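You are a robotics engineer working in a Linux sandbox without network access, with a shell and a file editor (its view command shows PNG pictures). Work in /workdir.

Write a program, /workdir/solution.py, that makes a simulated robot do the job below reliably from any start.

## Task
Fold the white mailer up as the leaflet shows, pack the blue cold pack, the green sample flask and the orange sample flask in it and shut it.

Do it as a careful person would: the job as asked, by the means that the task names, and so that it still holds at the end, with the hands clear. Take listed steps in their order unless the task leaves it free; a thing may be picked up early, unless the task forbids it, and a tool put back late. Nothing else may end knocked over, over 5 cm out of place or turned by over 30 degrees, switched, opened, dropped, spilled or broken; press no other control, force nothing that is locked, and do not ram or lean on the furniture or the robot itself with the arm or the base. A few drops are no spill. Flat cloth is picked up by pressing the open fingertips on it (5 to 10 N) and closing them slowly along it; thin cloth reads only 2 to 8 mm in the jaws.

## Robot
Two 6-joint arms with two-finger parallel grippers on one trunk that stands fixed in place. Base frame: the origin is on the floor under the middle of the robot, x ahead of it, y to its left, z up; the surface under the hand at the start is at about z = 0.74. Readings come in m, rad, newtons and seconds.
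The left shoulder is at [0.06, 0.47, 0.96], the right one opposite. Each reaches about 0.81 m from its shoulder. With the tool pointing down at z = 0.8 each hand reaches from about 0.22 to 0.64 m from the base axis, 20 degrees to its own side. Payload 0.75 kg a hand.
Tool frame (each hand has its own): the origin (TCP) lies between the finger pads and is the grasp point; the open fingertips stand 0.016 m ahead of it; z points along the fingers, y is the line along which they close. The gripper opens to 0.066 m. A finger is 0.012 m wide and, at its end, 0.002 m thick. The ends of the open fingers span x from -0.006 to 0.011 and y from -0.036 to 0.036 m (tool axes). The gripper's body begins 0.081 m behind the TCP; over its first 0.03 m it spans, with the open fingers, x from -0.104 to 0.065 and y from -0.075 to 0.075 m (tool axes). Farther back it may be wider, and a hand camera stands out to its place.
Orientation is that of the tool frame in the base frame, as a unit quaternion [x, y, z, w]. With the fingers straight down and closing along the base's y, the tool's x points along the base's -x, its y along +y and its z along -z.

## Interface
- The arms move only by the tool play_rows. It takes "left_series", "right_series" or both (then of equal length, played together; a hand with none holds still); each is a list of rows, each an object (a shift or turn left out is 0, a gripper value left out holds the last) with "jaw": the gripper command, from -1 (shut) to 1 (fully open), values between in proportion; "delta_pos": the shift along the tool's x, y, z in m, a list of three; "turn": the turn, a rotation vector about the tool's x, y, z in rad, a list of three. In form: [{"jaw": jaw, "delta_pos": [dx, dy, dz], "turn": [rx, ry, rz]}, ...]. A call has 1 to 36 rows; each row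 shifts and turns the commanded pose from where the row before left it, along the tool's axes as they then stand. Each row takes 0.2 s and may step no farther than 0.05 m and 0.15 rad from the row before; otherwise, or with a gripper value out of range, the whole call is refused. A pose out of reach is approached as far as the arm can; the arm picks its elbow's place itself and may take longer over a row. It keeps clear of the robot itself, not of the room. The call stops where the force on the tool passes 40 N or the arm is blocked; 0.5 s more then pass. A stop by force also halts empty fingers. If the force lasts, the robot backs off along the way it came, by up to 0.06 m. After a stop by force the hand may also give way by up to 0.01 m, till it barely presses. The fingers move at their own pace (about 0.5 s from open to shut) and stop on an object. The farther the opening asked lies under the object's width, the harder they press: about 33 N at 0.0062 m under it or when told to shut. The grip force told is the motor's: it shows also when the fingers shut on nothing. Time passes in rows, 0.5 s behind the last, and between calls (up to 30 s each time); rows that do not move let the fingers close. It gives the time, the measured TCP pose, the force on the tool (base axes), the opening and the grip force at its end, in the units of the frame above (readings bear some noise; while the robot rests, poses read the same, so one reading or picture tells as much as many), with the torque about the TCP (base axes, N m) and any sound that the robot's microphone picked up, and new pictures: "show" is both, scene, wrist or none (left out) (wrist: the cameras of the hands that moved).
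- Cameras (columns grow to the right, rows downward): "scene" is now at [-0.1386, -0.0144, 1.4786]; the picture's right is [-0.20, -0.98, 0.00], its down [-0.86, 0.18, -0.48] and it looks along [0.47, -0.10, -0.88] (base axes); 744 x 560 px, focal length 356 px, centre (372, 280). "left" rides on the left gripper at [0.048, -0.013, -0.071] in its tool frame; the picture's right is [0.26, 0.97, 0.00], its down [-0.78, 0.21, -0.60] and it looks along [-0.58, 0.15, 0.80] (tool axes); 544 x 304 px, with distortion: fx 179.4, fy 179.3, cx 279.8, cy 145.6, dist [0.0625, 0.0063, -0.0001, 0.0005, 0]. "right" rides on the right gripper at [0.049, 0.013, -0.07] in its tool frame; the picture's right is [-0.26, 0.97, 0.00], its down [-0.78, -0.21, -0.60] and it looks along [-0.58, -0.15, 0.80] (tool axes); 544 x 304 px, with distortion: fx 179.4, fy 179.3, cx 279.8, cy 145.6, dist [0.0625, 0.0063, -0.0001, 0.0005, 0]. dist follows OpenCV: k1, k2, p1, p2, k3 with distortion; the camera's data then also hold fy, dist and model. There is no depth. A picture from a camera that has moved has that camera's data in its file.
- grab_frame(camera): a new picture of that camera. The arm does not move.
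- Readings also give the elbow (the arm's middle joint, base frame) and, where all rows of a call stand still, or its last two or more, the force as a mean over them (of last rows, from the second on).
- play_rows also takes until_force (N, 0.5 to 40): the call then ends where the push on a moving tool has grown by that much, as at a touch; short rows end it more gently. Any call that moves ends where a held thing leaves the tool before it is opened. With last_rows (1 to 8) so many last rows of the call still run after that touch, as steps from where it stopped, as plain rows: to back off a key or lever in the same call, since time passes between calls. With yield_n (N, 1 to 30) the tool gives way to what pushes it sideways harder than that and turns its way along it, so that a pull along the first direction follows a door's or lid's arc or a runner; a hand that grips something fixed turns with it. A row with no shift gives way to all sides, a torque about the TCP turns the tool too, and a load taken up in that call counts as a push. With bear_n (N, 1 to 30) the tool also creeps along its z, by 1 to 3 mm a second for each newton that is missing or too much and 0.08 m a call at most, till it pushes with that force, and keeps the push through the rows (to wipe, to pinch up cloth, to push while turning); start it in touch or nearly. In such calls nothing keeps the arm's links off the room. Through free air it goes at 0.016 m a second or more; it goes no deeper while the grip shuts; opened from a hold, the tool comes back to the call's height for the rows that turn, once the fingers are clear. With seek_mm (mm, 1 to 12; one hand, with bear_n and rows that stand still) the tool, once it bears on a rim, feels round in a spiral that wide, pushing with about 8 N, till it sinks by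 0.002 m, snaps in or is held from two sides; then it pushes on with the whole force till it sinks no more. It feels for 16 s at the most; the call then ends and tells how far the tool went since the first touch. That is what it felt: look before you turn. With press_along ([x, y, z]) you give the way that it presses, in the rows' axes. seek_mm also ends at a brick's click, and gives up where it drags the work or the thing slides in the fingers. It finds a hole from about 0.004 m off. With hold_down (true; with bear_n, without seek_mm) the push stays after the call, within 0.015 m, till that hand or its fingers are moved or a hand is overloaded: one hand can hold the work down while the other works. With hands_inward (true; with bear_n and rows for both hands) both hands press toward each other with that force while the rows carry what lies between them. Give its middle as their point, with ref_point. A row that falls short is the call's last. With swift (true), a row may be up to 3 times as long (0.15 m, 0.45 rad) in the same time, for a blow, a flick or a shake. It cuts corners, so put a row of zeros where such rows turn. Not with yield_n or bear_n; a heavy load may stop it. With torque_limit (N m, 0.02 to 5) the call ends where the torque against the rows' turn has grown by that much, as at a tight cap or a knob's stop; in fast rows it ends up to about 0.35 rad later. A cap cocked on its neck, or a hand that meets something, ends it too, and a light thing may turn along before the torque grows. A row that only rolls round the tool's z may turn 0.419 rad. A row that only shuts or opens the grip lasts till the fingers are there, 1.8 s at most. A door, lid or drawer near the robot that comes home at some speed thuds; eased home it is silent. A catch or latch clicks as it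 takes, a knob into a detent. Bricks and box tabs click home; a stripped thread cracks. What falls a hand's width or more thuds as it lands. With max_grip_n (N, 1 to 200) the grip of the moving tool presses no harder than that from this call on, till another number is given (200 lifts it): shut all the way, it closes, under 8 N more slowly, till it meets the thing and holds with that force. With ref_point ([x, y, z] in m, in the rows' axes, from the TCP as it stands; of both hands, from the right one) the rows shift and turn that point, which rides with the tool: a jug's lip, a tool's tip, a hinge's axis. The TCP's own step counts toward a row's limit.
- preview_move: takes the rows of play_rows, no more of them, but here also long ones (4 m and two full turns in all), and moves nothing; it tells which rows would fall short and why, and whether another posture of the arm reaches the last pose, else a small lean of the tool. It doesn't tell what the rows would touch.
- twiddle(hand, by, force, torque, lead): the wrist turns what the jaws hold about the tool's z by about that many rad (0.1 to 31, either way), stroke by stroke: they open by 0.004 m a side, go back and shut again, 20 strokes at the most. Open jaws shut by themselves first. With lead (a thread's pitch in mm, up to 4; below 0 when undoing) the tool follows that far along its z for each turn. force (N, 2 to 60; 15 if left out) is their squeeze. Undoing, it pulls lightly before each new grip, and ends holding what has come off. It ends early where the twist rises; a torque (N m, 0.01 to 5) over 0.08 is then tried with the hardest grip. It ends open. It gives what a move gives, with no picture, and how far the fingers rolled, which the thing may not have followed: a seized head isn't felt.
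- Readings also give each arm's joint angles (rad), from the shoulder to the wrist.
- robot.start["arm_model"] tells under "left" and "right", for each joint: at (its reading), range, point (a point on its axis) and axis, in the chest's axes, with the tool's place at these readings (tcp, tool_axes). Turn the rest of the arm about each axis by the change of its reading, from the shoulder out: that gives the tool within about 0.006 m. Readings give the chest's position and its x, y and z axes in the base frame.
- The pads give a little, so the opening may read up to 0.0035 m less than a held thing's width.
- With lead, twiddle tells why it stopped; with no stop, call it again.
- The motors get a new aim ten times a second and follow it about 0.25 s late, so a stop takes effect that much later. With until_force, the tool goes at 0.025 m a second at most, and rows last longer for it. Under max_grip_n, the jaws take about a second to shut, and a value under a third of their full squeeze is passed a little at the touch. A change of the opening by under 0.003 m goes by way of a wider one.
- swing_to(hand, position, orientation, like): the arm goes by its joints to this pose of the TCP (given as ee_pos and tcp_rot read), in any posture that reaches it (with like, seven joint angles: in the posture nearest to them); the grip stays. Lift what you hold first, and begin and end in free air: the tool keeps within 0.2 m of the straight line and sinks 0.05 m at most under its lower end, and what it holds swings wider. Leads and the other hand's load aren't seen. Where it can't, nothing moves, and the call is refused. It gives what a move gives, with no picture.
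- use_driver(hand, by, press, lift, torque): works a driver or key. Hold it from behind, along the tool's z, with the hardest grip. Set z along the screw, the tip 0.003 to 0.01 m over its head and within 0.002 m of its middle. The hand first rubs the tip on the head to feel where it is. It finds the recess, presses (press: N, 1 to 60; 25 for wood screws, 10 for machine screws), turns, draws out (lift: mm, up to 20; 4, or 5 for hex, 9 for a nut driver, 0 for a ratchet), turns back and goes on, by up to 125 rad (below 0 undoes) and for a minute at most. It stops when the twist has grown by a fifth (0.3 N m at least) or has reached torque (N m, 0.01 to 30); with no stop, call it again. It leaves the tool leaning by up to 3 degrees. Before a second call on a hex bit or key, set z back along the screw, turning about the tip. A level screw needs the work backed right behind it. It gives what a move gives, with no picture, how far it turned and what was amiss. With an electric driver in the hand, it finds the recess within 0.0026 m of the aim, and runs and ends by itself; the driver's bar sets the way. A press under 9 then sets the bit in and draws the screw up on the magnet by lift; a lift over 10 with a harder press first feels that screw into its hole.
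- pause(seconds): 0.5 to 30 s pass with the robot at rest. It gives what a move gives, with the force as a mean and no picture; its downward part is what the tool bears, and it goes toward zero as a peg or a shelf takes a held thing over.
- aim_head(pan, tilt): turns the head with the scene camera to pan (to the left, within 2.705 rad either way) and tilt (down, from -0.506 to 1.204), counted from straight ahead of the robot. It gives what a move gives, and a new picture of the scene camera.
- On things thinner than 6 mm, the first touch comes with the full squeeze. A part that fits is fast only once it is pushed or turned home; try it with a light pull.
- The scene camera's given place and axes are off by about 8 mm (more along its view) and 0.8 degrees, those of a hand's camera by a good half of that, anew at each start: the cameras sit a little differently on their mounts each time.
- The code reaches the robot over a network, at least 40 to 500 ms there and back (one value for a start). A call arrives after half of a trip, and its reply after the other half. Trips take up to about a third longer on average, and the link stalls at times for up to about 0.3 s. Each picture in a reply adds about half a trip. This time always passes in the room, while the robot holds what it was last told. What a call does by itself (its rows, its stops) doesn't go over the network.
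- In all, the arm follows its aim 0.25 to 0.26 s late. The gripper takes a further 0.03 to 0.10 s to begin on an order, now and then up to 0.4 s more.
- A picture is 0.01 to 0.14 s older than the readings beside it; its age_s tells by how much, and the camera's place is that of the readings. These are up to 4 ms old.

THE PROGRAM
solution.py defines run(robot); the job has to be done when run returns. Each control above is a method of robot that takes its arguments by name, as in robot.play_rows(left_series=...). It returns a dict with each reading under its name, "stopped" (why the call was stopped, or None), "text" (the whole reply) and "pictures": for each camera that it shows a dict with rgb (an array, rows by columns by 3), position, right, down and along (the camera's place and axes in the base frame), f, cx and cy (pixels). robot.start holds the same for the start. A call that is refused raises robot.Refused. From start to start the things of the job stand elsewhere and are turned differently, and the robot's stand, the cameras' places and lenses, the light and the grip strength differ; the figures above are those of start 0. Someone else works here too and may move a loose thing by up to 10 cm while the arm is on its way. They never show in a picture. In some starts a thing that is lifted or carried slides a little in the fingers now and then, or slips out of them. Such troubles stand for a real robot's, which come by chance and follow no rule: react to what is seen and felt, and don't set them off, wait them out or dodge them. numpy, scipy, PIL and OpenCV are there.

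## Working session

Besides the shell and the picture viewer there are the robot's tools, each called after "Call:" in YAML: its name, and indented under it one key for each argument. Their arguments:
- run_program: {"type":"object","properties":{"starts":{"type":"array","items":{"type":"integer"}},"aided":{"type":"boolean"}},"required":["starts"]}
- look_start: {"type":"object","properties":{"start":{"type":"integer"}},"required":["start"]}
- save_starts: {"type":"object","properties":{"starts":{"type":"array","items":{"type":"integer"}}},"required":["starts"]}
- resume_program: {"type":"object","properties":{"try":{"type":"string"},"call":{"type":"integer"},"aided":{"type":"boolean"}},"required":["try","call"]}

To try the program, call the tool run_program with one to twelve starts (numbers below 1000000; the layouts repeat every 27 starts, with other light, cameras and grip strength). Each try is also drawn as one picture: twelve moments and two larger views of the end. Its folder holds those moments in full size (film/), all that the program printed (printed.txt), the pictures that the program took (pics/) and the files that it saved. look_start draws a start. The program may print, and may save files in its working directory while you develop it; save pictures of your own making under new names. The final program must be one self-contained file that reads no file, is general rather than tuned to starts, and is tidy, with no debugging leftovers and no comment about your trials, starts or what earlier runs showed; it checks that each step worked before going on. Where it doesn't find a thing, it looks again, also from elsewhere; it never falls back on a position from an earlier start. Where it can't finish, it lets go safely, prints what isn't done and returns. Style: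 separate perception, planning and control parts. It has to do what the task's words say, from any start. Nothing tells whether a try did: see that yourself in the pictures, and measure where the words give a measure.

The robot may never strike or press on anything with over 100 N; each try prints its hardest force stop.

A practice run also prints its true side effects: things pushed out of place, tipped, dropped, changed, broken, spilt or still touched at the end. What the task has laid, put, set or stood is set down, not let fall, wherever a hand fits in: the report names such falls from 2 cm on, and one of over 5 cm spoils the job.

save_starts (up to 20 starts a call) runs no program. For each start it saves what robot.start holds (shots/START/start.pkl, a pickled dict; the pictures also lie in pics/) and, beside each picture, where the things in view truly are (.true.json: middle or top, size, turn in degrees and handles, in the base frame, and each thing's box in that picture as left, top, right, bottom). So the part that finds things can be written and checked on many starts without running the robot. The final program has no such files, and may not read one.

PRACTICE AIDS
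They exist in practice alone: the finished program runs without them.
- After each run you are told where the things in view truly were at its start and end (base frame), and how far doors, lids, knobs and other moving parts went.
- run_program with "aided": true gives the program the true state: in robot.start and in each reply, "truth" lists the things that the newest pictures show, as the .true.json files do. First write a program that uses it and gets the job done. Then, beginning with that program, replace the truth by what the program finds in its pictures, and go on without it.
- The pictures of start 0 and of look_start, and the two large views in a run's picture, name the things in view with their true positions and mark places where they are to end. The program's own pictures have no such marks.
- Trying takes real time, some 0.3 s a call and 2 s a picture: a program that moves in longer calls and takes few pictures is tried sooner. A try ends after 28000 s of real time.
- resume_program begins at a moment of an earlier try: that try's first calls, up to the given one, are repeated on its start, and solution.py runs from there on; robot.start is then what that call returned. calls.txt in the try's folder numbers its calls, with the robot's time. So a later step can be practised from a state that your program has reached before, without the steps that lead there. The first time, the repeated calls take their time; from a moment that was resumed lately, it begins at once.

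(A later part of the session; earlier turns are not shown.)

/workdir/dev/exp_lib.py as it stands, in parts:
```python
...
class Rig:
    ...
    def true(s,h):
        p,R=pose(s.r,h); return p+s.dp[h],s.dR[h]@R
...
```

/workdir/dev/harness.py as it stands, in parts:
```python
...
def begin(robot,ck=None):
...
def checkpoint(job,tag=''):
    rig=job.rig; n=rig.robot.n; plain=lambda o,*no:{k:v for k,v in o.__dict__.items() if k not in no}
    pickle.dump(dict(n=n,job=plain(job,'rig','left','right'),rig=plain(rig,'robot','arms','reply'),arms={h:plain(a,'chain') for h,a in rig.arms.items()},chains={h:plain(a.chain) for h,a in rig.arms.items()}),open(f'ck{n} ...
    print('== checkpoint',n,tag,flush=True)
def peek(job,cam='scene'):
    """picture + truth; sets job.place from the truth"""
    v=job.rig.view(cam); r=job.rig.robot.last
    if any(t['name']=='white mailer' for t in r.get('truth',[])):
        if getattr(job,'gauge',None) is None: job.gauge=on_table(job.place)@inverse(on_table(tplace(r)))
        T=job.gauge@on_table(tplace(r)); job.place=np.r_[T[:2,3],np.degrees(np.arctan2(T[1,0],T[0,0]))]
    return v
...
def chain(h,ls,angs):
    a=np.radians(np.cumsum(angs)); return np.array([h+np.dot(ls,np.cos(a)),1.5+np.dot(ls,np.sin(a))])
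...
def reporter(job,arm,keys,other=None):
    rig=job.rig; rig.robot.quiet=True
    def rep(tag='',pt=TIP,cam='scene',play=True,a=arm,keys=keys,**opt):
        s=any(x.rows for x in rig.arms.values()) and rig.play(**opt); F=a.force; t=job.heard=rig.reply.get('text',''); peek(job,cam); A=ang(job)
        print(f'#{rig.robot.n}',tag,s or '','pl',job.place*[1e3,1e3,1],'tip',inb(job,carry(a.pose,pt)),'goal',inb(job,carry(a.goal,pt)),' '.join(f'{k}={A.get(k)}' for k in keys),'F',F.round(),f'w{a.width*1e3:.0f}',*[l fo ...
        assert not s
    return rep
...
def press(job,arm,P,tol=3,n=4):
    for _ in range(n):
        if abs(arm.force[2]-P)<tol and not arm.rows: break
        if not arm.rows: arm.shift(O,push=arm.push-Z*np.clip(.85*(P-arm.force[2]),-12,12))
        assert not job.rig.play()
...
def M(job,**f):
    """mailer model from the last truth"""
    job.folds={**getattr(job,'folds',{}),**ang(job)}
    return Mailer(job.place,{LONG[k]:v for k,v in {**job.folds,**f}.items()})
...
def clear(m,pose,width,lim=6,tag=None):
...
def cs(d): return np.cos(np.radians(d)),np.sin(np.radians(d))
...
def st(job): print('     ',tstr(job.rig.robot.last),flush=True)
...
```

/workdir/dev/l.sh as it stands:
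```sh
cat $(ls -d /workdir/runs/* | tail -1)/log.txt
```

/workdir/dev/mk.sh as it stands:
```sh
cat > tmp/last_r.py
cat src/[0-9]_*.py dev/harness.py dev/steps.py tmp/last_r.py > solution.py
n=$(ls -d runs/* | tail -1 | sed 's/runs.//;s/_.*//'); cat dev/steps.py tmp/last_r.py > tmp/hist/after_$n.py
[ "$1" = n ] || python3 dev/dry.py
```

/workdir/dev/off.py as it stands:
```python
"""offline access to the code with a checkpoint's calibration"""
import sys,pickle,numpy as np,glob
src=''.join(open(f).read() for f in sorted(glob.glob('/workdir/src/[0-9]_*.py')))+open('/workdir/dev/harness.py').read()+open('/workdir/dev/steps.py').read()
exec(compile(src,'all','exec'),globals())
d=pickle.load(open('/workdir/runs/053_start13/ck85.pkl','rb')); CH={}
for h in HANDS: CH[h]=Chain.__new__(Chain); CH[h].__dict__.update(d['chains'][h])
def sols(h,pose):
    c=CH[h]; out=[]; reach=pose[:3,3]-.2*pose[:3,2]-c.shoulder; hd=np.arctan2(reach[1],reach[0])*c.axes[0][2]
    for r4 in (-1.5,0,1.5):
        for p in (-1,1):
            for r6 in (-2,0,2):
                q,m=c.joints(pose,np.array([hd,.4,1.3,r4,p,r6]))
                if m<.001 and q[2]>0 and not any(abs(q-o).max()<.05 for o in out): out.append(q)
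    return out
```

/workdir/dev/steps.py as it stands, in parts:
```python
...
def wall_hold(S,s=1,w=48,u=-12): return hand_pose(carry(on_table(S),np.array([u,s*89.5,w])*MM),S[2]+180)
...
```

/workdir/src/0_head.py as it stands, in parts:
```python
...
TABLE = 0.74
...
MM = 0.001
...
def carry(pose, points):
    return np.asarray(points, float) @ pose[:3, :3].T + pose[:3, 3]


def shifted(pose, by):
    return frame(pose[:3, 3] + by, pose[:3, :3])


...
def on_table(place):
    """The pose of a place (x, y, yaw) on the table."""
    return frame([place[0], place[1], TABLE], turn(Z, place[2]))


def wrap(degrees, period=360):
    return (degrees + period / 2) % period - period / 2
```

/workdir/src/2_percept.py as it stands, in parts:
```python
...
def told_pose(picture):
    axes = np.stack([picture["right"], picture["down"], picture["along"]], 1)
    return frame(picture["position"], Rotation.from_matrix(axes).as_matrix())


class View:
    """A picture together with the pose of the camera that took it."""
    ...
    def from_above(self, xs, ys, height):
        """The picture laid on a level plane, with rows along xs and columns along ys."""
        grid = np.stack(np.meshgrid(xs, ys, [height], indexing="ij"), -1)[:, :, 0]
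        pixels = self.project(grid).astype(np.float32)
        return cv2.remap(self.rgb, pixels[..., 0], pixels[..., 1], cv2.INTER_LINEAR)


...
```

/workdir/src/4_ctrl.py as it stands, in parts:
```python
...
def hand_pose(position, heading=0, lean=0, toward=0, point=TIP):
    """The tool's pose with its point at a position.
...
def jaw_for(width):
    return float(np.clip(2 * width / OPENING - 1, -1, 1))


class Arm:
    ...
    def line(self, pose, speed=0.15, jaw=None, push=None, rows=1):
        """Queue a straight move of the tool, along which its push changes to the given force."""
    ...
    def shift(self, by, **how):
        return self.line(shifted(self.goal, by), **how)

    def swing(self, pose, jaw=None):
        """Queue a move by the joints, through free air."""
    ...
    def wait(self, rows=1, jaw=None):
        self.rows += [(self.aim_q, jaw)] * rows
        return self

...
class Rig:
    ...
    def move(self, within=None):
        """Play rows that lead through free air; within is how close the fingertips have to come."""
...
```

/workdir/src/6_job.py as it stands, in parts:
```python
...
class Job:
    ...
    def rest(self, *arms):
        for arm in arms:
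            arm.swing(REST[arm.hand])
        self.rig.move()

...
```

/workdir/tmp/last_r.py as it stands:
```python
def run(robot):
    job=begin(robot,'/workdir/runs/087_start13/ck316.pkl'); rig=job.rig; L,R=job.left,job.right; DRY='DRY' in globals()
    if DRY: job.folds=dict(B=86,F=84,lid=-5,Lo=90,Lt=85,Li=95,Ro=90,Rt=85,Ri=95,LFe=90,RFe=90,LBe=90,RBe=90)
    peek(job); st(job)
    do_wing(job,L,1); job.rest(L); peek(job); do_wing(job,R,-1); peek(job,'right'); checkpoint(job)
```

Call:
resume_program:
  try: "087_start13"
  call: 316
  aided: true

```text
start 13: the program ran to its end; ended at 442 s after 36 calls; force stops 0; side effects: none; picture: runs/088_start13/film.png
truly, at the start (base frame, m): white mailer middle [0.295, -0.243, 0.741], turned -92.0 degrees; blue cold pack middle [0.355, 0.093, 0.748], turned 11.0 degrees; white mailer inside top [0.299, -0.243, 0.743], turned -92.0 degrees; green sample flask middle [0.508, -0.024, 0.749], turned -65.0 degrees; orange sample flask middle [0.545, -0.453, 0.749], turned -124.0 degrees; white mailer right back ear middle [0.386, -0.362, 0.741], turned to 0.0 degrees (shut 90.0, open 0.0); white mailer right lid wing middle [0.482, -0.359, 0.741], turned to 0.0 degrees (shut 90.0, open 0.0); white mailer left inner wall middle [0.303, -0.031, 0.741], turned to 0.0 degrees (shut 90.0, open 0.0); white mailer left wall top middle [0.301, -0.071, 0.741], turned to 0.0 degrees (shut 90.0, open 0.0); white mailer left outer wall middle [0.3, -0.112, 0.741], turned to -0.0 degrees (shut 90.0, open 0.0); white mailer right wall top middle [0.289, -0.414, 0.741], turned to 0.0 degrees (shut 90.0, open 0.0); white mailer right outer wall middle [0.291, -0.374, 0.741], turned to -0.0 degrees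 (shut 90.0, open 0.0); white mailer right inner wall middle [0.288, -0.455, 0.741], turned to 0.0 degrees (shut 90.0, open 0.0); white mailer back wall middle [0.392, -0.246, 0.741], turned to -0.0 degrees (shut 90.0, open 0.0); white mailer lid middle [0.487, -0.249, 0.741], turned to -0.0 degrees (shut 90.0, open 0.0); white mailer left front ear middle [0.204, -0.123, 0.741], turned to -0.0 degrees (shut 90.0, open 0.0)
truly, at the end (base frame, m): white mailer middle [0.27, -0.085, 0.741], turned -88.0 degrees; blue cold pack middle [0.315, 0.128, 0.748], turned 24.0 degrees; white mailer inside top [0.274, -0.085, 0.743], turned -88.0 degrees; green sample flask middle [0.509, -0.021, 0.749], turned -63.0 degrees; orange sample flask middle [0.54, -0.388, 0.749], turned -125.0 degrees; white mailer right lid wing middle [0.343, -0.193, 0.873], turned to 1.4 degrees (shut 90.0, open 0.0); white mailer lid middle [0.341, -0.083, 0.873], turned to -4.1 degrees (shut 90.0, open 0.0); white mailer right back ear middle [0.307, -0.174, 0.779], turned to 89.5 degrees (shut 90.0, open 0.0); white mailer right wall top middle [0.272, -0.175, 0.817], turned to 84.9 degrees (shut 90.0, open 0.0); white mailer tuck flap middle [0.352, -0.083, 0.964], turned to 0.5 degrees (shut 90.0, open 0.0); white mailer right outer wall middle [0.272, -0.179, 0.779], turned to 89.6 degrees (shut 90.0, open 0.0); white mailer right inner wall middle [0.272, -0.172, 0.78], turned to 94.5 degrees (shut 90.0, open 0.0); white mailer back wall middle [0.331, -0.083, 0.779], turned to 86.5 degrees (shut 90.0, open 0.0); white mailer left lid wing middle [0.331, 0.026, 0.874], turned to 12.9 degrees (shut 90.0, open 0.0); yellow cream spout middle [0.291, 0.262, 0.76], turned -55.0 degrees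; white mailer left wall top middle [0.267, 0.005, 0.817], turned to 84.4 degrees (shut 90.0, open 0.0)
truly, parts that move: white mailer right back ear turns from 90 (shut) to 0 (open) degrees: 0 at the start, 0 to 89.5 on the way, 89.5 at the end; white mailer right lid wing turns from 90 (shut) to 0 (open) degrees: 0 at the start, -0.9 to 1.7 on the way, 1.4 at the end; white mailer left inner wall turns from 90 (shut) to 0 (open) degrees: 0 at the start, 0 to 95.2 on the way, 95 at the end; white mailer left wall top turns from 90 (shut) to 0 (open) degrees: 0 at the start, 0 to 86.6 on the way, 84.4 at the end; white mailer left outer wall turns from 90 (shut) to 0 (open) degrees: -0 at the start, -0 to 90.3 on the way, 89.6 at the end; white mailer right wall top turns from 90 (shut) to 0 (open) degrees: 0 at the start, 0 to 90.7 on the way, 84.9 at the end; white mailer right outer wall turns from 90 (shut) to 0 (open) degrees: -0 at the start, -0 to 90.2 on the way, 89.6 at the end; white mailer right inner wall turns from 90 (shut) to 0 (open) degrees: 0 at the start, 0 to 110.1 on the way, 94.5 at the end
```

```bash
cd /workdir; sh dev/l.sh | cut -c1-200
```

```text
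#317 t0 grab scene base [0.341, -0.064, 0.741] yaw 4 tilt 0 | Lo=90 Lt=84 Li=95 Rt=85 lid=-5 Lw=9 Rw=-1 flap=0 
      base [0.341, -0.064, 0.741] yaw 4 tilt 0 | Lo=90 Lt=84 Li=95 Rt=85 lid=-5 Lw=9 Rw=-1 flap=0
#319 (-30, 130)  pl [346.5 -62.2   4.3] tip [ 98.8 128.1 127.8] goal [101.5 129.7 126.3] Lw=9.1 lid=-5.1 B=86.5 F=83.8 flap=0.5 F [-8.  5.  1.] w0
   clear  
#321 (22, 121)  pl [337.6 -68.9   9.4] tip [ 71.9 121.3 135.6] goal [ 70.6 121.1 134. ] Lw=13.5 lid=-4.7 B=86.5 F=83.8 flap=0.5 F [ 8. -5. -3.] w10
   clear  f-/left wing -1
#323 (42, 88)  pl [323.2 -79.9  18.1] tip [ 77.7  89.  140. ] goal [ 77.9  87.9 137. ] Lw=13.1 lid=-4.1 B=86.5 F=83.8 flap=0.5 F [-8.  7.  2.] w66
   clear  f-/left wing -1
#325 (34, 48)  pl [316.8 -89.5  19.9] tip [ 86.9  52.9 138.3] goal [ 86.7  51.5 135.8] Lw=13.0 lid=-4.0 B=86.5 F=83.8 flap=0.5 F [-8.  8.  2.] w66
   clear  f-/lid -0; f-/flap 1
#327 (1.5, 46)  pl [316.8 -89.5  19.9] tip [117.   40.2 134.2] goal [117.1  40.9 131. ] Lw=13.0 lid=-4.1 B=86.5 F=83.8 flap=0.5 F [-4.  4.  0.] w0
   clear  
#329 (1.5, 46)  pl [316.8 -89.5  19.9] tip [117.   40.5 133.7] goal [117.1  40.9 131. ] Lw=13.0 lid=-4.1 B=86.5 F=83.8 flap=0.5 F [-1.  2.  3.] w0
   clear  
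#331 (40, 55)  pl [314.4 -89.3  21.3] tip [ 86.5  55.8 137.3] goal [ 86.5  56.8 136.7] Lw=12.9 lid=-4.1 B=86.5 F=83.8 flap=0.5 F [ 9. -9. -4.] w66
   clear  f-/lid -1; f-/left wing 1
#333 (42, 150)  pl [314.2 -89.2  21.2] tip [112.3 146.9 138.8] goal [112.6 148.2 137. ] Lw=12.9 lid=-4.1 B=86.5 F=83.8 flap=0.5 F [ 8. -7. -4.] w66
   clear  
      base [0.309, -0.091, 0.741] yaw 21 tilt 0 | F=84 B=86 Lo=90 Lt=84 Li=95 Rt=85 lid=-4 Lw=13 Rw=-1 flap=0
#337 (-30, 130)  pl [314.5 -89.3  21.2] tip [  98.8 -128.6  123.4] goal [ 100.  -129.9  126.9] Rw=-0.8 lid=-4.1 B=86.5 F=83.8 flap=0.5 F [12.  3. -4.] w0
   clear  
#339 (22, 121)  pl [297.7 -87.8  12.3] tip [  83.7 -118.8  131.2] goal [  82.7 -116.9  133.8] Rw=1.6 lid=-4.2 B=86.5 F=83.7 flap=0.5 F [10.  3. -4.] w10
   clear  f+/right wing -1
#341 (42, 88)  pl [282.4 -85.6   4.4] tip [ 84.4 -82.7 135.6] goal [ 84.5 -81.9 136.4] Rw=1.5 lid=-4.1 B=86.5 F=83.7 flap=0.5 F [-9. -5.  2.] w66
   clear  f+/right wing -0
#343 (34, 48)  pl [276.6 -82.3   2.9] tip [ 87.4 -44.6 133.8] goal [ 87.3 -42.7 135.4] Rw=1.4 lid=-4.0 B=86.5 F=None flap=0.5 F [-8. -4.  2.] w66
   clear  f+/lid -0; f+/flap -1
#345 (1.5, 46)  pl [276.6 -82.3   2.9] tip [118.8 -32.4 129.3] goal [117.3 -30.8 131.1] Rw=1.4 lid=-4.1 B=86.5 F=None flap=0.5 F [-1. -1.  1.] w0
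   clear  
#347 (1.5, 46)  pl [276.6 -82.3   2.9] tip [118.6 -32.3 129.2] goal [117.3 -30.8 131.1] Rw=1.4 lid=-4.1 B=86.5 F=None flap=0.5 F [-2. -2.  1.] w0
   clear  
#349 (40, 55)  pl [275.4 -83.3   1.9] tip [ 86.3 -49.7 133. ] goal [ 86.  -48.9 136.2] Rw=1.4 lid=-4.1 B=86.5 F=None flap=0.5 F [10.  6. -4.] w66
   clear  f+/lid -1; f+/right wing 0
#351 (42, 150)  pl [275.3 -83.8   1.4] tip [ 117.3 -138.4  135.7] goal [ 116.5 -137.7  136.4] Rw=1.4 lid=-4.1 B=86.5 F=83.7 flap=0.5 F [-8. -1.  2.] w66
   clear  
      base [0.27, -0.085, 0.741] yaw 2 tilt 0 | F=84 B=86 Lt=84 Ro=90 Rt=85 Ri=94 lid=-4 Lw=13 Rw=1 flap=0
== checkpoint 352 
```

```bash
cd /workdir; ls shots/0 shots/0/pics; cat > tmp/t.py <<'E'
import json,glob,numpy as np
np.set_printoptions(precision=3,suppress=True)
for s in range(27):
    T={}
    for f in glob.glob(f'shots/{s}/pics/*.true.json'):
        d=json.load(open(f)); d=d if isinstance(d,list) else d.get('things',d)
        for t in d: T[t['name']]=t
    m=T['white mailer']; o=f"{s:2d} M {m['centre'][0]:.3f} {m['centre'][1]:.3f} {(m['yaw']+270)%360-180:4.0f}"
    for n in ('blue cold pack','green sample flask','orange sample flask'):
        t=T.get(n)
        if not t: o+=' | ?'; continue
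        x,y=t['centre'][:2]; o+=f" | {x:.3f} {y:6.3f} {t['yaw']:5.0f} L{np.hypot(x-.06,y-.47):.2f}@{np.degrees(np.arctan2(y-.47,x-.06)):.0f} R{np.hypot(x-.06,y+.47):.2f}@{np.degrees(np.arctan2(y+.47,x-.06)):.0f}"
    print(o)
    if s in (0,5): print({k:(v.get('centre'),v.get('size'),v.get('yaw')) for k,v in T.items() if 'mailer' not in k})
E
python3 tmp/t.py
```

```text
shots/0:
pics
start.pkl

shots/0/pics:
000_left.json
000_left.png
000_left.true.json
000_right.json
000_right.png
000_right.true.json
000_scene.json
000_scene.png
000_scene.true.json
 0 M 0.268 -0.193  -13 | 0.342  0.099   -10 L0.47@-53 R0.64@64 | 0.441  0.019   -83 L0.59@-50 R0.62@52 | 0.483 -0.438   -77 L1.00@-65 R0.42@4
{'blue cold pack': ([0.342, 0.099, 0.748], [0.09, 0.055, 0.017], -10.0), 'green sample flask': ([0.441, 0.019, 0.749], [0.082, 0.045, 0.018], -83.0), 'orange sample flask': ([0.483, -0.438, 0.749], [0.082, 0.045, 0.018], -77.0)}
 1 M 0.264 -0.191    4 | 0.332  0.104    13 L0.46@-53 R0.64@65 | 0.582  0.000   -74 L0.70@-42 R0.70@42 | 0.471 -0.399  -113 L0.96@-65 R0.42@10
 2 M 0.281 -0.218    3 | 0.355  0.085   -21 L0.49@-53 R0.63@62 | 0.485  0.019  -100 L0.62@-47 R0.65@49 | 0.426 -0.479  -119 L1.02@-69 R0.37@-1
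 3 M 0.251 -0.166  -14 | 0.414  0.066   -27 L0.54@-49 R0.64@57 | 0.525  0.015   -95 L0.65@-44 R0.67@46 | 0.567 -0.419   -91 L1.02@-60 R0.51@6
 4 M 0.281 -0.230   14 | 0.406  0.100   -18 L0.51@-47 R0.67@59 | 0.523  0.026   -53 L0.64@-44 R0.68@47 | 0.432 -0.425   -99 L0.97@-67 R0.37@7
 5 M 0.253 -0.186   12 | 0.399  0.070   -16 L0.52@-50 R0.64@58 | 0.589  0.010   -73 L0.70@-41 R0.71@42 | 0.437 -0.397  -132 L0.95@-66 R0.38@11
{'blue cold pack': ([0.399, 0.07, 0.748], [0.09, 0.055, 0.017], -16.0), 'green sample flask': ([0.589, 0.01, 0.749], [0.082, 0.045, 0.018], -73.0), 'orange sample flask': ([0.437, -0.397, 0.749], [0.082, 0.045, 0.018], -132.0)}
 6 M 0.263 -0.204   -1 | 0.353  0.103    -2 L0.47@-51 R0.64@63 | 0.520  0.022   -88 L0.64@-44 R0.67@47 | 0.414 -0.417   -76 L0.96@-68 R0.36@9
 7 M 0.264 -0.211  -19 | 0.339  0.108     8 L0.46@-52 R0.64@64 | 0.528 -0.074   -98 L0.72@-49 R0.61@40 | 0.515 -0.454   -75 L1.03@-64 R0.46@2
 8 M 0.316 -0.193    0 | 0.401  0.081    -8 L0.52@-49 R0.65@58 | 0.533  0.053   -84 L0.63@-41 R0.71@48 | 0.600 -0.402   -77 L1.03@-58 R0.54@7
 9 M 0.305 -0.211    9 | 0.386  0.087   -21 L0.50@-50 R0.65@60 | 0.511  0.048  -105 L0.62@-43 R0.69@49 | 0.444 -0.449  -114 L1.00@-67 R0.38@3
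10 M 0.267 -0.203  -21 | 0.404  0.100    -4 L0.51@-47 R0.67@59 | 0.524 -0.016   -99 L0.67@-46 R0.65@44 | 0.520 -0.485  -129 L1.06@-64 R0.46@-2
11 M 0.284 -0.203   10 | 0.348  0.092   -22 L0.48@-53 R0.63@63 | 0.458  0.056   -54 L0.57@-46 R0.66@53 | 0.501 -0.425  -112 L1.00@-64 R0.44@6
12 M 0.283 -0.229  -11 | 0.413  0.090    28 L0.52@-47 R0.66@58 | 0.537  0.027   -93 L0.65@-43 R0.69@46 | 0.542 -0.462   -80 L1.05@-63 R0.48@1
13 M 0.295 -0.243   -2 | 0.355  0.093    11 L0.48@-52 R0.64@62 | 0.508 -0.024   -65 L0.67@-48 R0.63@45 | 0.545 -0.453  -124 L1.04@-62 R0.49@2
14 M 0.305 -0.209    0 | 0.378  0.101    -3 L0.49@-49 R0.65@61 | 0.512  0.029   -82 L0.63@-44 R0.67@48 | 0.556 -0.465  -121 L1.06@-62 R0.50@1
15 M 0.259 -0.212   15 | 0.411  0.067   -23 L0.53@-49 R0.64@57 | 0.589  0.000   -82 L0.71@-42 R0.71@42 | 0.558 -0.398  -108 L1.00@-60 R0.50@8
16 M 0.282 -0.190   16 | 0.410  0.106   -11 L0.50@-46 R0.67@59 | 0.511  0.045   -74 L0.62@-43 R0.68@49 | 0.501 -0.394   -79 L0.97@-63 R0.45@10
17 M 0.275 -0.233    8 | 0.444  0.109    -2 L0.53@-43 R0.69@56 | 0.553 -0.033   -50 L0.70@-46 R0.66@42 | 0.421 -0.457   -93 L0.99@-69 R0.36@2
18 M 0.295 -0.201   10 | 0.383  0.081    -4 L0.51@-50 R0.64@60 | 0.537  0.043  -108 L0.64@-42 R0.70@47 | 0.467 -0.375   -78 L0.94@-64 R0.42@13
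19 M 0.258 -0.173   11 | 0.354  0.087   -25 L0.48@-52 R0.63@62 | 0.567  0.027  -102 L0.67@-41 R0.71@44 | 0.470 -0.416   -99 L0.98@-65 R0.41@8
20 M 0.276 -0.197  -21 | 0.383  0.090     5 L0.50@-50 R0.65@60 | 0.517  0.012  -105 L0.65@-45 R0.66@47 | 0.526 -0.476   -72 L1.05@-64 R0.47@-1
21 M 0.274 -0.229   -4 | 0.361  0.088   -22 L0.49@-52 R0.63@62 | 0.532  0.008   -87 L0.66@-44 R0.67@45 | 0.411 -0.445  -103 L0.98@-69 R0.35@4
22 M 0.264 -0.199  -11 | 0.396  0.098    -4 L0.50@-48 R0.66@59 | 0.589 -0.066   -67 L0.75@-45 R0.67@37 | 0.576 -0.459  -131 L1.06@-61 R0.52@1
23 M 0.295 -0.217  -11 | 0.387  0.080    -4 L0.51@-50 R0.64@59 | 0.564  0.019   -99 L0.68@-42 R0.70@44 | 0.560 -0.441  -111 L1.04@-61 R0.50@3
24 M 0.263 -0.211    5 | 0.421  0.094    29 L0.52@-46 R0.67@57 | 0.611 -0.045   -76 L0.75@-43 R0.70@38 | 0.421 -0.440   -63 L0.98@-68 R0.36@5
25 M 0.281 -0.241  -19 | 0.377  0.101     1 L0.49@-49 R0.65@61 | 0.468 -0.009   -90 L0.63@-50 R0.62@48 | 0.555 -0.483   -68 L1.07@-63 R0.50@-2
26 M 0.320 -0.253    2 | 0.360  0.106     9 L0.47@-51 R0.65@62 | 0.436 -0.045   -82 L0.64@-54 R0.57@49 | 0.555 -0.473   -74 L1.07@-62 R0.50@-0
```

```bash
cd /workdir; cat > tmp/t.py <<'E'
import json,glob,numpy as np,collections
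D=collections.defaultdict(list)
for s in range(27):
    T={}
    for f in glob.glob(f'shots/{s}/pics/*.true.json'):
        d=json.load(open(f)); d=d if isinstance(d,list) else d.get('things',d)
        for t in d: T[t['name']]=t
    for k,v in T.items():
        if 'mailer' not in k and 'flask' not in k and 'cold' not in k: D[k].append((s,*v['centre'][:2],v.get('yaw'),v.get('size')))
for k,v in D.items(): print(k,v)
import pickle
for f in glob.glob('runs/*/shot*.pkl')[::40]:
    r=pickle.load(open(f,'rb'))
    for t in r['truth'] or []:
        if 'mailer' not in t['name'] and 'flask' not in t['name'] and 'cold' not in t['name']: D[t['name']].append(0); k=(t['name'],tuple(t.get('centre',())),t.get('yaw'),tuple(t.get('size',()))); D[k]
print([k for k in D if isinstance(k,tuple)])
E
python3 tmp/t.py | cut -c1-1500; cat dev/mont.py; python3 - <<'E'
import numpy as np,cv2,pickle
exec(open('/workdir/dev/off.py').read())
out=[]
for s in (0,3,7,12,17,22):
    p=pickle.load(open(f'/workdir/shots/{s}/start.pkl','rb'))['pictures']['scene']; v=View(p,told_pose(p))
    xs=np.arange(.72,.15,-.0015); ys=np.arange(.4,-.6,-.0015); im=v.from_above(xs,ys,TABLE+.01)
    for x in (.2,.3,.4,.5,.6,.7): im[int((.72-x)/.0015),::4]=(255,0,0)
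    for y in (.3,.2,.1,0,-.1,-.2,-.3,-.4,-.5): im[::4,int((.4-y)/.0015)]=(255,0,0)
    out.append(im)
cv2.imwrite('/workdir/tmp/a.png',np.vstack([np.hstack(out[i:i+2]) for i in (0,2,4)])[...,::-1])
E
```

```text
yellow cream spout [(1, 0.291, 0.262, -55.0, [0.173, 0.116, 0.04]), (7, 0.291, 0.262, -55.0, [0.173, 0.116, 0.04]), (8, 0.291, 0.262, -55.0, [0.173, 0.116, 0.04])]
milk tank [(7, 0.515, 0.245, -90.0, [0.17, 0.17, 0.085]), (8, 0.515, 0.245, -90.0, [0.17, 0.17, 0.085]), (19, 0.515, 0.245, -90.0, [0.17, 0.17, 0.085])]
[('yellow cream spout', (0.291, 0.262, 0.76), -55.0, (0.173, 0.116, 0.04)), ('milk tank', (0.515, 0.245, 0.782), -90.0, (0.17, 0.17, 0.085)), ('orange float', (0.325, 0.415, 0.75), -90.0, (0.052, 0.052, 0.02))]
import sys, numpy as np, cv2, os
from PIL import Image
# usage: mont.py out cols scale files...
out,cols,scale=sys.argv[1],int(sys.argv[2]),float(sys.argv[3])
ims=[]
for f in sys.argv[4:]:
    crop=None
    if ':' in f: f,c=f.split(':'); crop=[int(x) for x in c.split(',')]
    im=np.array(Image.open(f).convert('RGB'))
    if crop: im=im[crop[1]:crop[3],crop[0]:crop[2]]
    if ('left' in f or 'right' in f) : im=im[::-1,::-1]
    im=cv2.resize(im,None,fx=scale,fy=scale,interpolation=cv2.INTER_CUBIC)
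    im=(255*(im/255.)**0.75).astype(np.uint8)
    cv2.putText(im,os.path.basename(f)[:-4],(4,16),0,0.55,(255,255,0),1)
    ims.append(im)
h=max(i.shape[0] for i in ims); w=max(i.shape[1] for i in ims)
rows=-(-len(ims)//cols); M=np.zeros((rows*h,cols*w,3),np.uint8)
for k,i in enumerate(ims): M[k//cols*h:k//cols*h+i.shape[0],k%cols*w:k%cols*w+i.shape[1]]=i
Image.fromarray(M).save(out)[ WARN:0@2.092] global loadsave.cpp:1063 imwrite_ Unsupported depth image for selected encoder is fallbacked to CV_8U.
```

View /workdir/tmp/a.png

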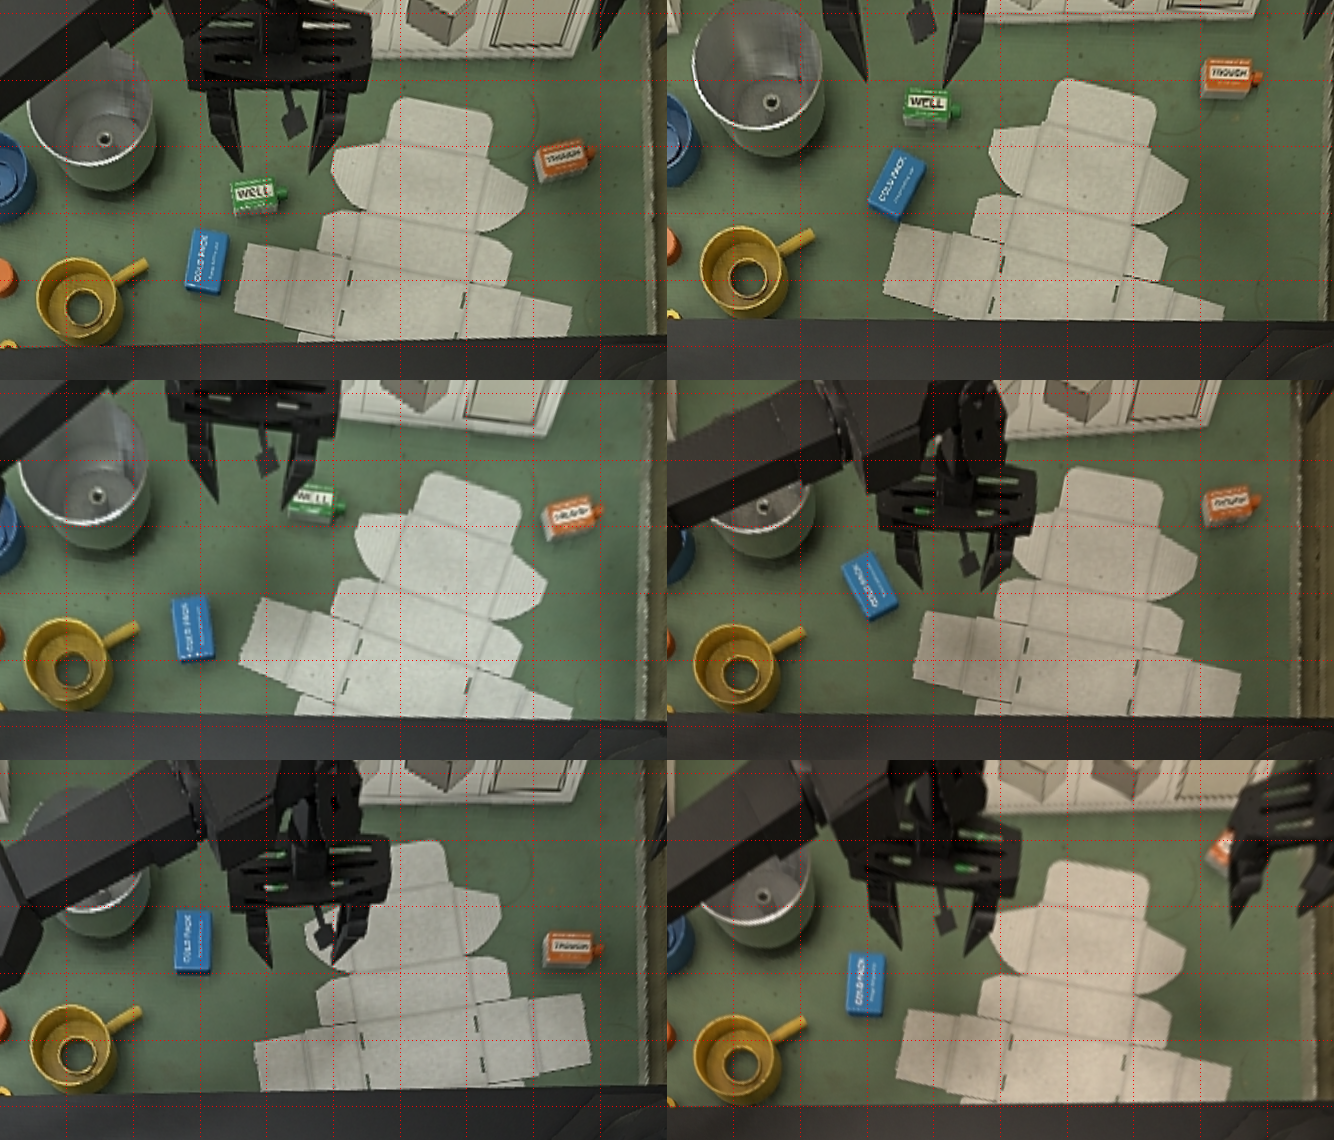

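```bash
cd /workdir; cat >> dev/steps.py <<'E'
def item(job,name):
    t=[t for t in job.rig.robot.last.get('truth',[]) if name in t['name']]
    if not t: return {'cold':np.array([.315,.128,24]),'green':np.array([.509,-.021,-65]),'orange':np.array([.54,-.388,-125])}[name] if 'DRY' in globals() else None
    T=job.gauge@on_table([*t[0]['centre'][:2],t[0]['yaw']]); print('     ',name,t[0]['centre'],t[0]['yaw'],t[0]['tilt']); return np.r_[T[:2,3],np.degrees(np.arctan2(T[1,0],T[0,0]))]
def drag(job,a,name,to,lean=35,dyaw=0):
    rep=reporter(job,a,()); peek(job); p=item(job,name); d=p[:2]-a.chain.shoulder[:2]; h=np.degrees(np.arctan2(d[1],d[0]))
    at=lambda x,y,w,dy=0: hand_pose([x,y,TABLE+w*MM],h+dy,lean,h+dy)
    a.swing(at(*p[:2],110),jaw=jaw_for(.028)); rep('over',cam=a.hand); q=item(job,name); p=p if q is None else q
    a.line(at(*p[:2],26)); job.rig.move(within=.004); a.line(at(*p[:2],18),.04).shift(O,push=-4*Z); press(job,a,8); rep('on')
    a.line(at(*to,18,dyaw),.08); rep('dragged'); a.shift(O,push=O).shift(.09*Z); rep('off',cam=a.hand); item(job,name)
def pack(job,a,name,v,w0,heading,lean=0,wide=45):
    rep=reporter(job,a,()); peek(job); p=item(job,name); h=heading+wrap(p[2]-heading,180); S=job.place.copy()
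    d=p[:2]-a.chain.shoulder[:2]; sg=np.sign(d@cs(h)); at=lambda w: hand_pose([*p[:2],TABLE+w*MM],h,lean*sg,h)
    a.swing(at(110),jaw=1); rep('over',cam=a.hand); q=item(job,name); p=p if q is None else q; h=heading+wrap(p[2]-heading,180)
    a.line(at(28)); job.rig.move(within=.002); a.line(at(5),.06); rep('down'); a.wait(2,jaw=-1); rep('grip',max_grip_n=15)
    put=lambda w: hand_pose(carry(on_table(S),np.array([4,v,w])*MM),S[2]+180,lean*sg,S[2]+180)
    a.line(at(115)); rep('up'); a.swing(put(115)); job.rig.move(within=.002); rep('over box',cam=a.hand); clear(M(job),put(w0+5),wide*MM,8,tag='')
    a.line(put(w0+20),.1).line(put(w0+4),.03); rep('set'); a.wait(2,jaw=jaw_for((wide+6)*MM)).line(put(115),.1); rep('out',cam=a.hand,max_grip_n=200); item(job,name)
E
cat > tmp/r.py <<'E'
def run(robot):
    job=begin(robot,'/workdir/runs/087_start13/ck316.pkl'); rig=job.rig; L,R=job.left,job.right; DRY='DRY' in globals()
    if DRY: job.folds=dict(B=86,F=84,lid=-5,Lo=90,Lt=85,Li=95,Ro=90,Rt=85,Ri=95,LFe=90,RFe=90,LBe=90,RBe=90)
    peek(job); st(job); rep=reporter(job,L,()); P=np.array([.30,-.065,0])
    g=wall_hold(job.place); L.swing(shifted(g,.06*Z),jaw=jaw_for(.04)).line(g,.1).wait(2,jaw=-1); rep('held',max_grip_n=20)
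    L.line(wall_hold(P),.08).wait(1,jaw=jaw_for(.04)).shift(.08*Z); rep('moved',max_grip_n=200); job.rest(L)
    if DRY: job.place=P
    drag(job,L,'cold',(.36,.10),0); job.rest(L)
    pack(job,L,'cold',26,3,180,0,55); job.rest(L)
    drag(job,L,'green',(.44,.08),35); job.rest(L)
    pack(job,L,'green',-33,3,115,8); job.rest(L)
    pack(job,R,'orange',20,20,55); job.rest(R); peek(job); [item(job,n) for n in ('cold','green','orange')]; checkpoint(job)
E
sh dev/mk.sh < tmp/r.py; grep clear tmp/dry/log.txt | cut -c1-200 | tail -30
```

```text
  ! singular/limit left call 359 [0.8, 0.74, 1.57, 0.08, 0.24, -0.09]
  ! singular/limit left call 359 [0.8, 0.7, 1.64, 0.11, 0.2, -0.13]
  ! singular/limit left call 359 [0.79, 0.67, 1.72, 0.16, 0.16, -0.18]
  ! singular/limit left call 359 [0.78, 0.64, 1.79, 0.24, 0.12, -0.26]
  ! singular/limit left call 361 [0.78, 0.64, 1.79, 0.24, 0.12, -0.26]
  ! singular/limit left call 361 [0.78, 0.57, 1.79, 0.15, 0.19, -0.18]
  ! singular/limit left call 361 [0.78, 0.5, 1.78, 0.11, 0.27, -0.14]
    ~~~~^^^^^^^^^^^^^^^^^^^^^^^^^^^
  File "solution.py", line 1349, in pack
    a.swing(at(110),jaw=1); rep('over',cam=a.hand); q=item(job,name); p=p if q is None else q; h=heading+wrap(p[2]-heading,180)
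    ~~~~~~~^^^^^^^^^^^^^^^
  File "solution.py", line 583, in swing
    raise Trouble(f"the {self.hand} hand cannot reach {pose[:3, 3].round(3)}")
sol.Trouble: the left hand cannot reach [ 0.5 -0.   0.9]

   clear  f+/floor 5; f-/floor 5; f-/left front ear 7; f-/left back ear 7; f-/left top 4; f-/left inner 3; cube/lid 3
```

```bash
cd /workdir; python3 - <<'E'
import re
s=open('dev/steps.py').read()
s=s.replace("at=lambda x,y,w,dy=0: hand_pose([x,y,TABLE+w*MM],h+dy,lean,h+dy)","at=lambda x,y,w,dy=0: hand_pose([x,y,TABLE+w*MM],h+dy,np.interp(np.hypot(x-a.chain.shoulder[0],y-a.chain.shoulder[1]),(.55,.60,.64,.67,.70,.725),(0,10,20,30,40,48)),h+dy)")
s=s.replace("'green':np.array([.509,-.021,-65])","'green':np.array(getattr(job,'gr',[.509,-.021,-65]))").replace("rep('dragged');","rep('dragged'); job.gr=[*to,-65] if name=='green' else [.509,-.021,-65];")
open('dev/steps.py','w').write(s)
E
sh dev/mk.sh < tmp/r.py; grep clear tmp/dry/log.txt | cut -c1-200 | tail -30
```

```text
    ~~~~^^^^^^^^^^^^^^^^^^^^^^^^^^^
  File "solution.py", line 1352, in pack
    a.line(at(115)); rep('up'); a.swing(put(115)); job.rig.move(within=.002); rep('over box',cam=a.hand); clear(M(job),put(w0+5),wide*MM,8,tag='')
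                                ~~~~~~~^^^^^^^^^^
  File "solution.py", line 583, in swing
    raise Trouble(f"the {self.hand} hand cannot reach {pose[:3, 3].round(3)}")
sol.Trouble: the left hand cannot reach [ 0.3 -0.1  0.9]

   clear  f+/floor 5; f-/floor 5; f-/left front ear 7; f-/left back ear 7; f-/left top 4; f-/left inner 3; cube/lid 3
```

```bash
cd /workdir; sed -i "s/pack(job,L,'green',-33,3,115,8)/pack(job,L,'green',30,20,115,0)/; s/pack(job,R,'orange',20,20,55)/pack(job,R,'orange',-31,3,55)/; s/pack(job,L,'cold',26,3/pack(job,L,'cold',24,3/" tmp/r.py
sh dev/mk.sh < tmp/r.py; grep clear tmp/dry/log.txt | cut -c1-200 | tail -30
```

```text
dry ok, sim s 103
   clear  f+/floor 5; f-/floor 5; f-/left top 6; f-/left inner 5; cube/lid 3
   clear  f-/left inner 8; cube/lid 5
   clear  f+/floor 5; f+/right front ear 7; f+/right back ear 7; f+/right top 4; f+/right inner 3; f-/floor 5; cube/lid 3
```

```bash
cd /workdir; sed -i "s/np.array(\[4,v,w\])\*MM),S\[2\]+180,lean\*sg/np.array([1,v,w])*MM),S[2]+180,lean*sg/" dev/steps.py; sh dev/mk.sh n < tmp/r.py
```

```text
(no output)
```

Call:
resume_program:
  try: "087_start13"
  call: 316
  aided: true

```text
start 13: the program crashed; ended at 445 s after 35 calls; force stops 0; side effects: cold pack is still touched; picture: runs/089_start13/film.png
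truly, at the start (base frame, m): white mailer middle [0.295, -0.243, 0.741], turned -92.0 degrees; blue cold pack middle [0.355, 0.093, 0.748], turned 11.0 degrees; white mailer inside top [0.299, -0.243, 0.743], turned -92.0 degrees; green sample flask middle [0.508, -0.024, 0.749], turned -65.0 degrees; orange sample flask middle [0.545, -0.453, 0.749], turned -124.0 degrees; white mailer right back ear middle [0.386, -0.362, 0.741], turned to 0.0 degrees (shut 90.0, open 0.0); white mailer right lid wing middle [0.482, -0.359, 0.741], turned to 0.0 degrees (shut 90.0, open 0.0); white mailer left inner wall middle [0.303, -0.031, 0.741], turned to 0.0 degrees (shut 90.0, open 0.0); white mailer left wall top middle [0.301, -0.071, 0.741], turned to 0.0 degrees (shut 90.0, open 0.0); white mailer left outer wall middle [0.3, -0.112, 0.741], turned to -0.0 degrees (shut 90.0, open 0.0); white mailer right wall top middle [0.289, -0.414, 0.741], turned to 0.0 degrees (shut 90.0, open 0.0); white mailer right outer wall middle [0.291, -0.374, 0.741], turned to -0.0 degrees (shut 90.0, open 0.0); white mailer right inner wall middle [0.288, -0.455, 0.741], turned to 0.0 degrees (shut 90.0, open 0.0); white mailer back wall middle [0.392, -0.246, 0.741], turned to -0.0 degrees (shut 90.0, open 0.0); white mailer lid middle [0.487, -0.249, 0.741], turned to -0.0 degrees (shut 90.0, open 0.0); white mailer left front ear middle [0.204, -0.123, 0.741], turned to -0.0 degrees (shut 90.0, open 0.0)
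truly, at the end (base frame, m): white mailer middle [0.25, -0.159, 0.8], turned -50.0 degrees; blue cold pack middle [0.343, 0.097, 0.854], turned 23.0 degrees; white mailer inside top [0.251, -0.158, 0.796], turned -50.0 degrees; green sample flask middle [0.509, -0.021, 0.749], turned -63.0 degrees; orange sample flask middle [0.54, -0.388, 0.749], turned -125.0 degrees; white mailer left lid wing middle [0.282, 0.012, 0.743], turned to -1.4 degrees (shut 90.0, open 0.0); white mailer left wall top middle [0.249, -0.041, 0.804], turned to 84.1 degrees (shut 90.0, open 0.0); white mailer tuck flap middle [0.422, -0.012, 0.742], turned to 1.5 degrees (shut 90.0, open 0.0); white mailer left front ear middle [0.22, -0.066, 0.839], turned to 89.5 degrees (shut 90.0, open 0.0); white mailer lid middle [0.353, -0.071, 0.744], turned to -5.6 degrees (shut 90.0, open 0.0); white mailer left outer wall middle [0.218, -0.063, 0.802], turned to 89.7 degrees (shut 90.0, open 0.0); white mailer left inner wall middle [0.224, -0.068, 0.802], turned to 95.3 degrees (shut 90.0, open 0.0); yellow cream spout middle [0.291, 0.262, 0.76], turned -55.0 degrees; white mailer front wall middle [0.276, -0.137, 0.865], turned to 83.8 degrees (shut 90.0, open 0.0); milk tank middle [0.515, 0.245, 0.782], turned -90.0 degrees; white mailer back wall middle [0.281, -0.133, 0.744], turned to 91.0 degrees (shut 90.0, open 0.0)
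truly, parts that move: white mailer right back ear turns from 90 (shut) to 0 (open) degrees: 0 at the start, 0 to 0 on the way, 0 at the end; white mailer right lid wing turns from 90 (shut) to 0 (open) degrees: 0 at the start, -0.9 to 0 on the way, -0.9 at the end; white mailer left inner wall turns from 90 (shut) to 0 (open) degrees: 0 at the start, 0 to 95.7 on the way, 95.3 at the end; white mailer left wall top turns from 90 (shut) to 0 (open) degrees: 0 at the start, 0 to 84.6 on the way, 84.1 at the end; white mailer left outer wall turns from 90 (shut) to 0 (open) degrees: -0 at the start, -0 to 89.7 on the way, 89.7 at the end; white mailer right wall top turns from 90 (shut) to 0 (open) degrees: 0 at the start, 0 to 84.9 on the way, 84.9 at the end; white mailer right outer wall turns from 90 (shut) to 0 (open) degrees: -0 at the start, -0 to 89.7 on the way, 89.7 at the end; white mailer right inner wall turns from 90 (shut) to 0 (open) degrees: 0 at the start, 0 to 94.5 on the way, 94.5 at the end
Traceback (most recent call last):
  File "solution.py", line 1362, in run
    pack(job,L,'cold',24,3,180,0,55); job.rest(L)
    ~~~~^^^^^^^^^^^^^^^^^^^^^^^^^^^^
  File "solution.py", line 1352, in pack
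    a.line(at(115)); rep('up'); a.swing(put(115)); job.rig.move(within=.002); rep('over box',cam=a.hand); clear(M(job),put(w0+5),wide*MM,8,tag='')
                                ~~~~~~~^^^^^^^^^^
  File "solution.py", line 583, in swing
    raise Trouble(f"the {self.hand} hand cannot reach {pose[:3, 3].round(3)}")
<run_path>.Trouble: the left hand cannot reach [ 0.2 -0.1  0.9]
```

```bash
cd /workdir; sh dev/l.sh | cut -c1-200
```

```text
#317 t0 grab scene base [0.341, -0.064, 0.741] yaw 4 tilt 0 | LFe=90 Lo=90 Lt=84 Li=95 lid=-5 Lw=9 Rw=-1 flap=0 
      base [0.341, -0.064, 0.741] yaw 4 tilt 0 | LFe=90 Lo=90 Lt=84 Li=95 lid=-5 Lw=9 Rw=-1 flap=0
#319 held  pl [346.5 -63.4   4.4] tip [-9.9 89.4 50.9] goal [-11.8  90.9  48. ]  F [ 1. -1.  4.] w8
#321 moved  pl [318.3 -64.5   1.7] tip [-25.8  91.3 127.9] goal [-27.6  89.9 128. ]  F [ 1.  1. -4.] w40
      cold [0.315, 0.128, 0.748] 24.0 0
#325 over  pl [318.3 -64.5   1.7] tip [  7.2 194.9 111.5] goal [  7.6 194.1 110. ]  F [-5.  8.  0.] w28
      cold [0.315, 0.128, 0.748] 24.0 0
#334 on  pl [ 255.4 -157.    39.9] tip [227.5 183.5  15.7] goal [233.5 178.5  18. ]  F [-7.  7.  8.] w28
#336 dragged  pl [ 255.4 -157.    39.9] tip [237.9 134.   15.7] goal [245.1 130.1  18. ]  F [-7.  6.  6.] w28
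#338 off  pl [ 255.4 -157.    39.9] tip [239.5 142.6  83.1] goal [245.1 130.1 108. ]  F [-0. -1. -5.] w28
      cold [0.345, 0.095, 0.748] 23.0 0
      cold [0.345, 0.095, 0.748] 23.0 0
#342 over  pl [ 255.4 -157.    39.9] tip [233.7 143.4  94.4] goal [235.4 133.9 110. ]  F [-6. 10.  1.] w66
      cold [0.345, 0.095, 0.748] 23.0 0
#347 down  pl [ 255.4 -157.    39.9] tip [236.5 131.6   8.6] goal [235.4 133.9   5. ]  F [ 2. -2.  2.] w66
#349 grip  pl [ 255.4 -157.    39.9] tip [236.3 131.9   7.5] goal [235.4 133.9   5. ]  F [ 1. -0.  6.] w55
#351 up  pl [ 255.4 -157.    39.9] tip [237.3 135.3 112.3] goal [235.4 133.9 115. ]  F [ 0.  0. -6.] w55
```

```bash
cd /workdir; ls runs/089_start13/film runs/089_start13/pics | tr '\n' ' '; python3 - <<'E'
import pickle,glob
for f in sorted(glob.glob('/workdir/runs/089_start13/shot*.pkl')):
    r=pickle.load(open(f,'rb')); print(f[-16:],[(t['centre'],t['yaw'],t['tilt']) for t in r['truth'] if t['name']=='white mailer'], r['arms']['left'][0][:3,3].round(3))
E
```

```text
runs/089_start13/film: 00_399s.png 01_400s.png 02_400s.png 03_407s.png 04_410s.png 05_415s.png 06_428s.png 07_431s.png 08_441s.png 09_443s.png 10_445s.png 11_445s.png  runs/089_start13/pics: 371_scene.json 371_scene.png 372_scene.json 372_scene.png 374_scene.json 374_scene.png 376_scene.json 376_scene.png 378_scene.json 378_scene.png 380_left.json 380_left.png 389_scene.json 389_scene.png 391_scene.json 391_scene.png 393_left.json 393_left.png 395_scene.json 395_scene.png 397_left.json 397_left.png 402_scene.json 402_scene.png 404_scene.json 404_scene.png 406_scene.json 406_scene.png hot317_scene.pkl [([0.341, -0.064, 0.741], -86.0, 0)] [0.323 0.199 0.98 ]
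hot319_scene.pkl [([0.341, -0.065, 0.741], -86.0, 0)] [0.326 0.025 0.808]
hot321_scene.pkl [([0.313, -0.066, 0.741], -88.0, 0)] [0.286 0.026 0.885]
hot323_scene.pkl [([0.313, -0.066, 0.741], -88.0, 0)] [0.323 0.2   0.98 ]
shot325_left.pkl [([0.313, -0.066, 0.741], -88.0, 0)] [0.322 0.127 0.869]
hot334_scene.pkl [([0.25, -0.159, 0.8], -50.0, 87)] [0.315 0.126 0.773]
hot336_scene.pkl [([0.25, -0.159, 0.8], -50.0, 87)] [0.354 0.095 0.773]
shot338_left.pkl [([0.25, -0.159, 0.8], -50.0, 87)] [0.351 0.102 0.84 ]
hot340_scene.pkl [([0.25, -0.159, 0.8], -50.0, 87)] [0.317 0.198 0.961]
shot342_left.pkl [([0.25, -0.159, 0.8], -50.0, 87)] [0.339 0.101 0.851]
hot347_scene.pkl [([0.25, -0.159, 0.8], -50.0, 87)] [0.349 0.094 0.766]
hot349_scene.pkl [([0.25, -0.159, 0.8], -50.0, 87)] [0.348 0.094 0.765]
hot351_scene.pkl [([0.25, -0.159, 0.8], -50.0, 87)] [0.347 0.097 0.869]
```

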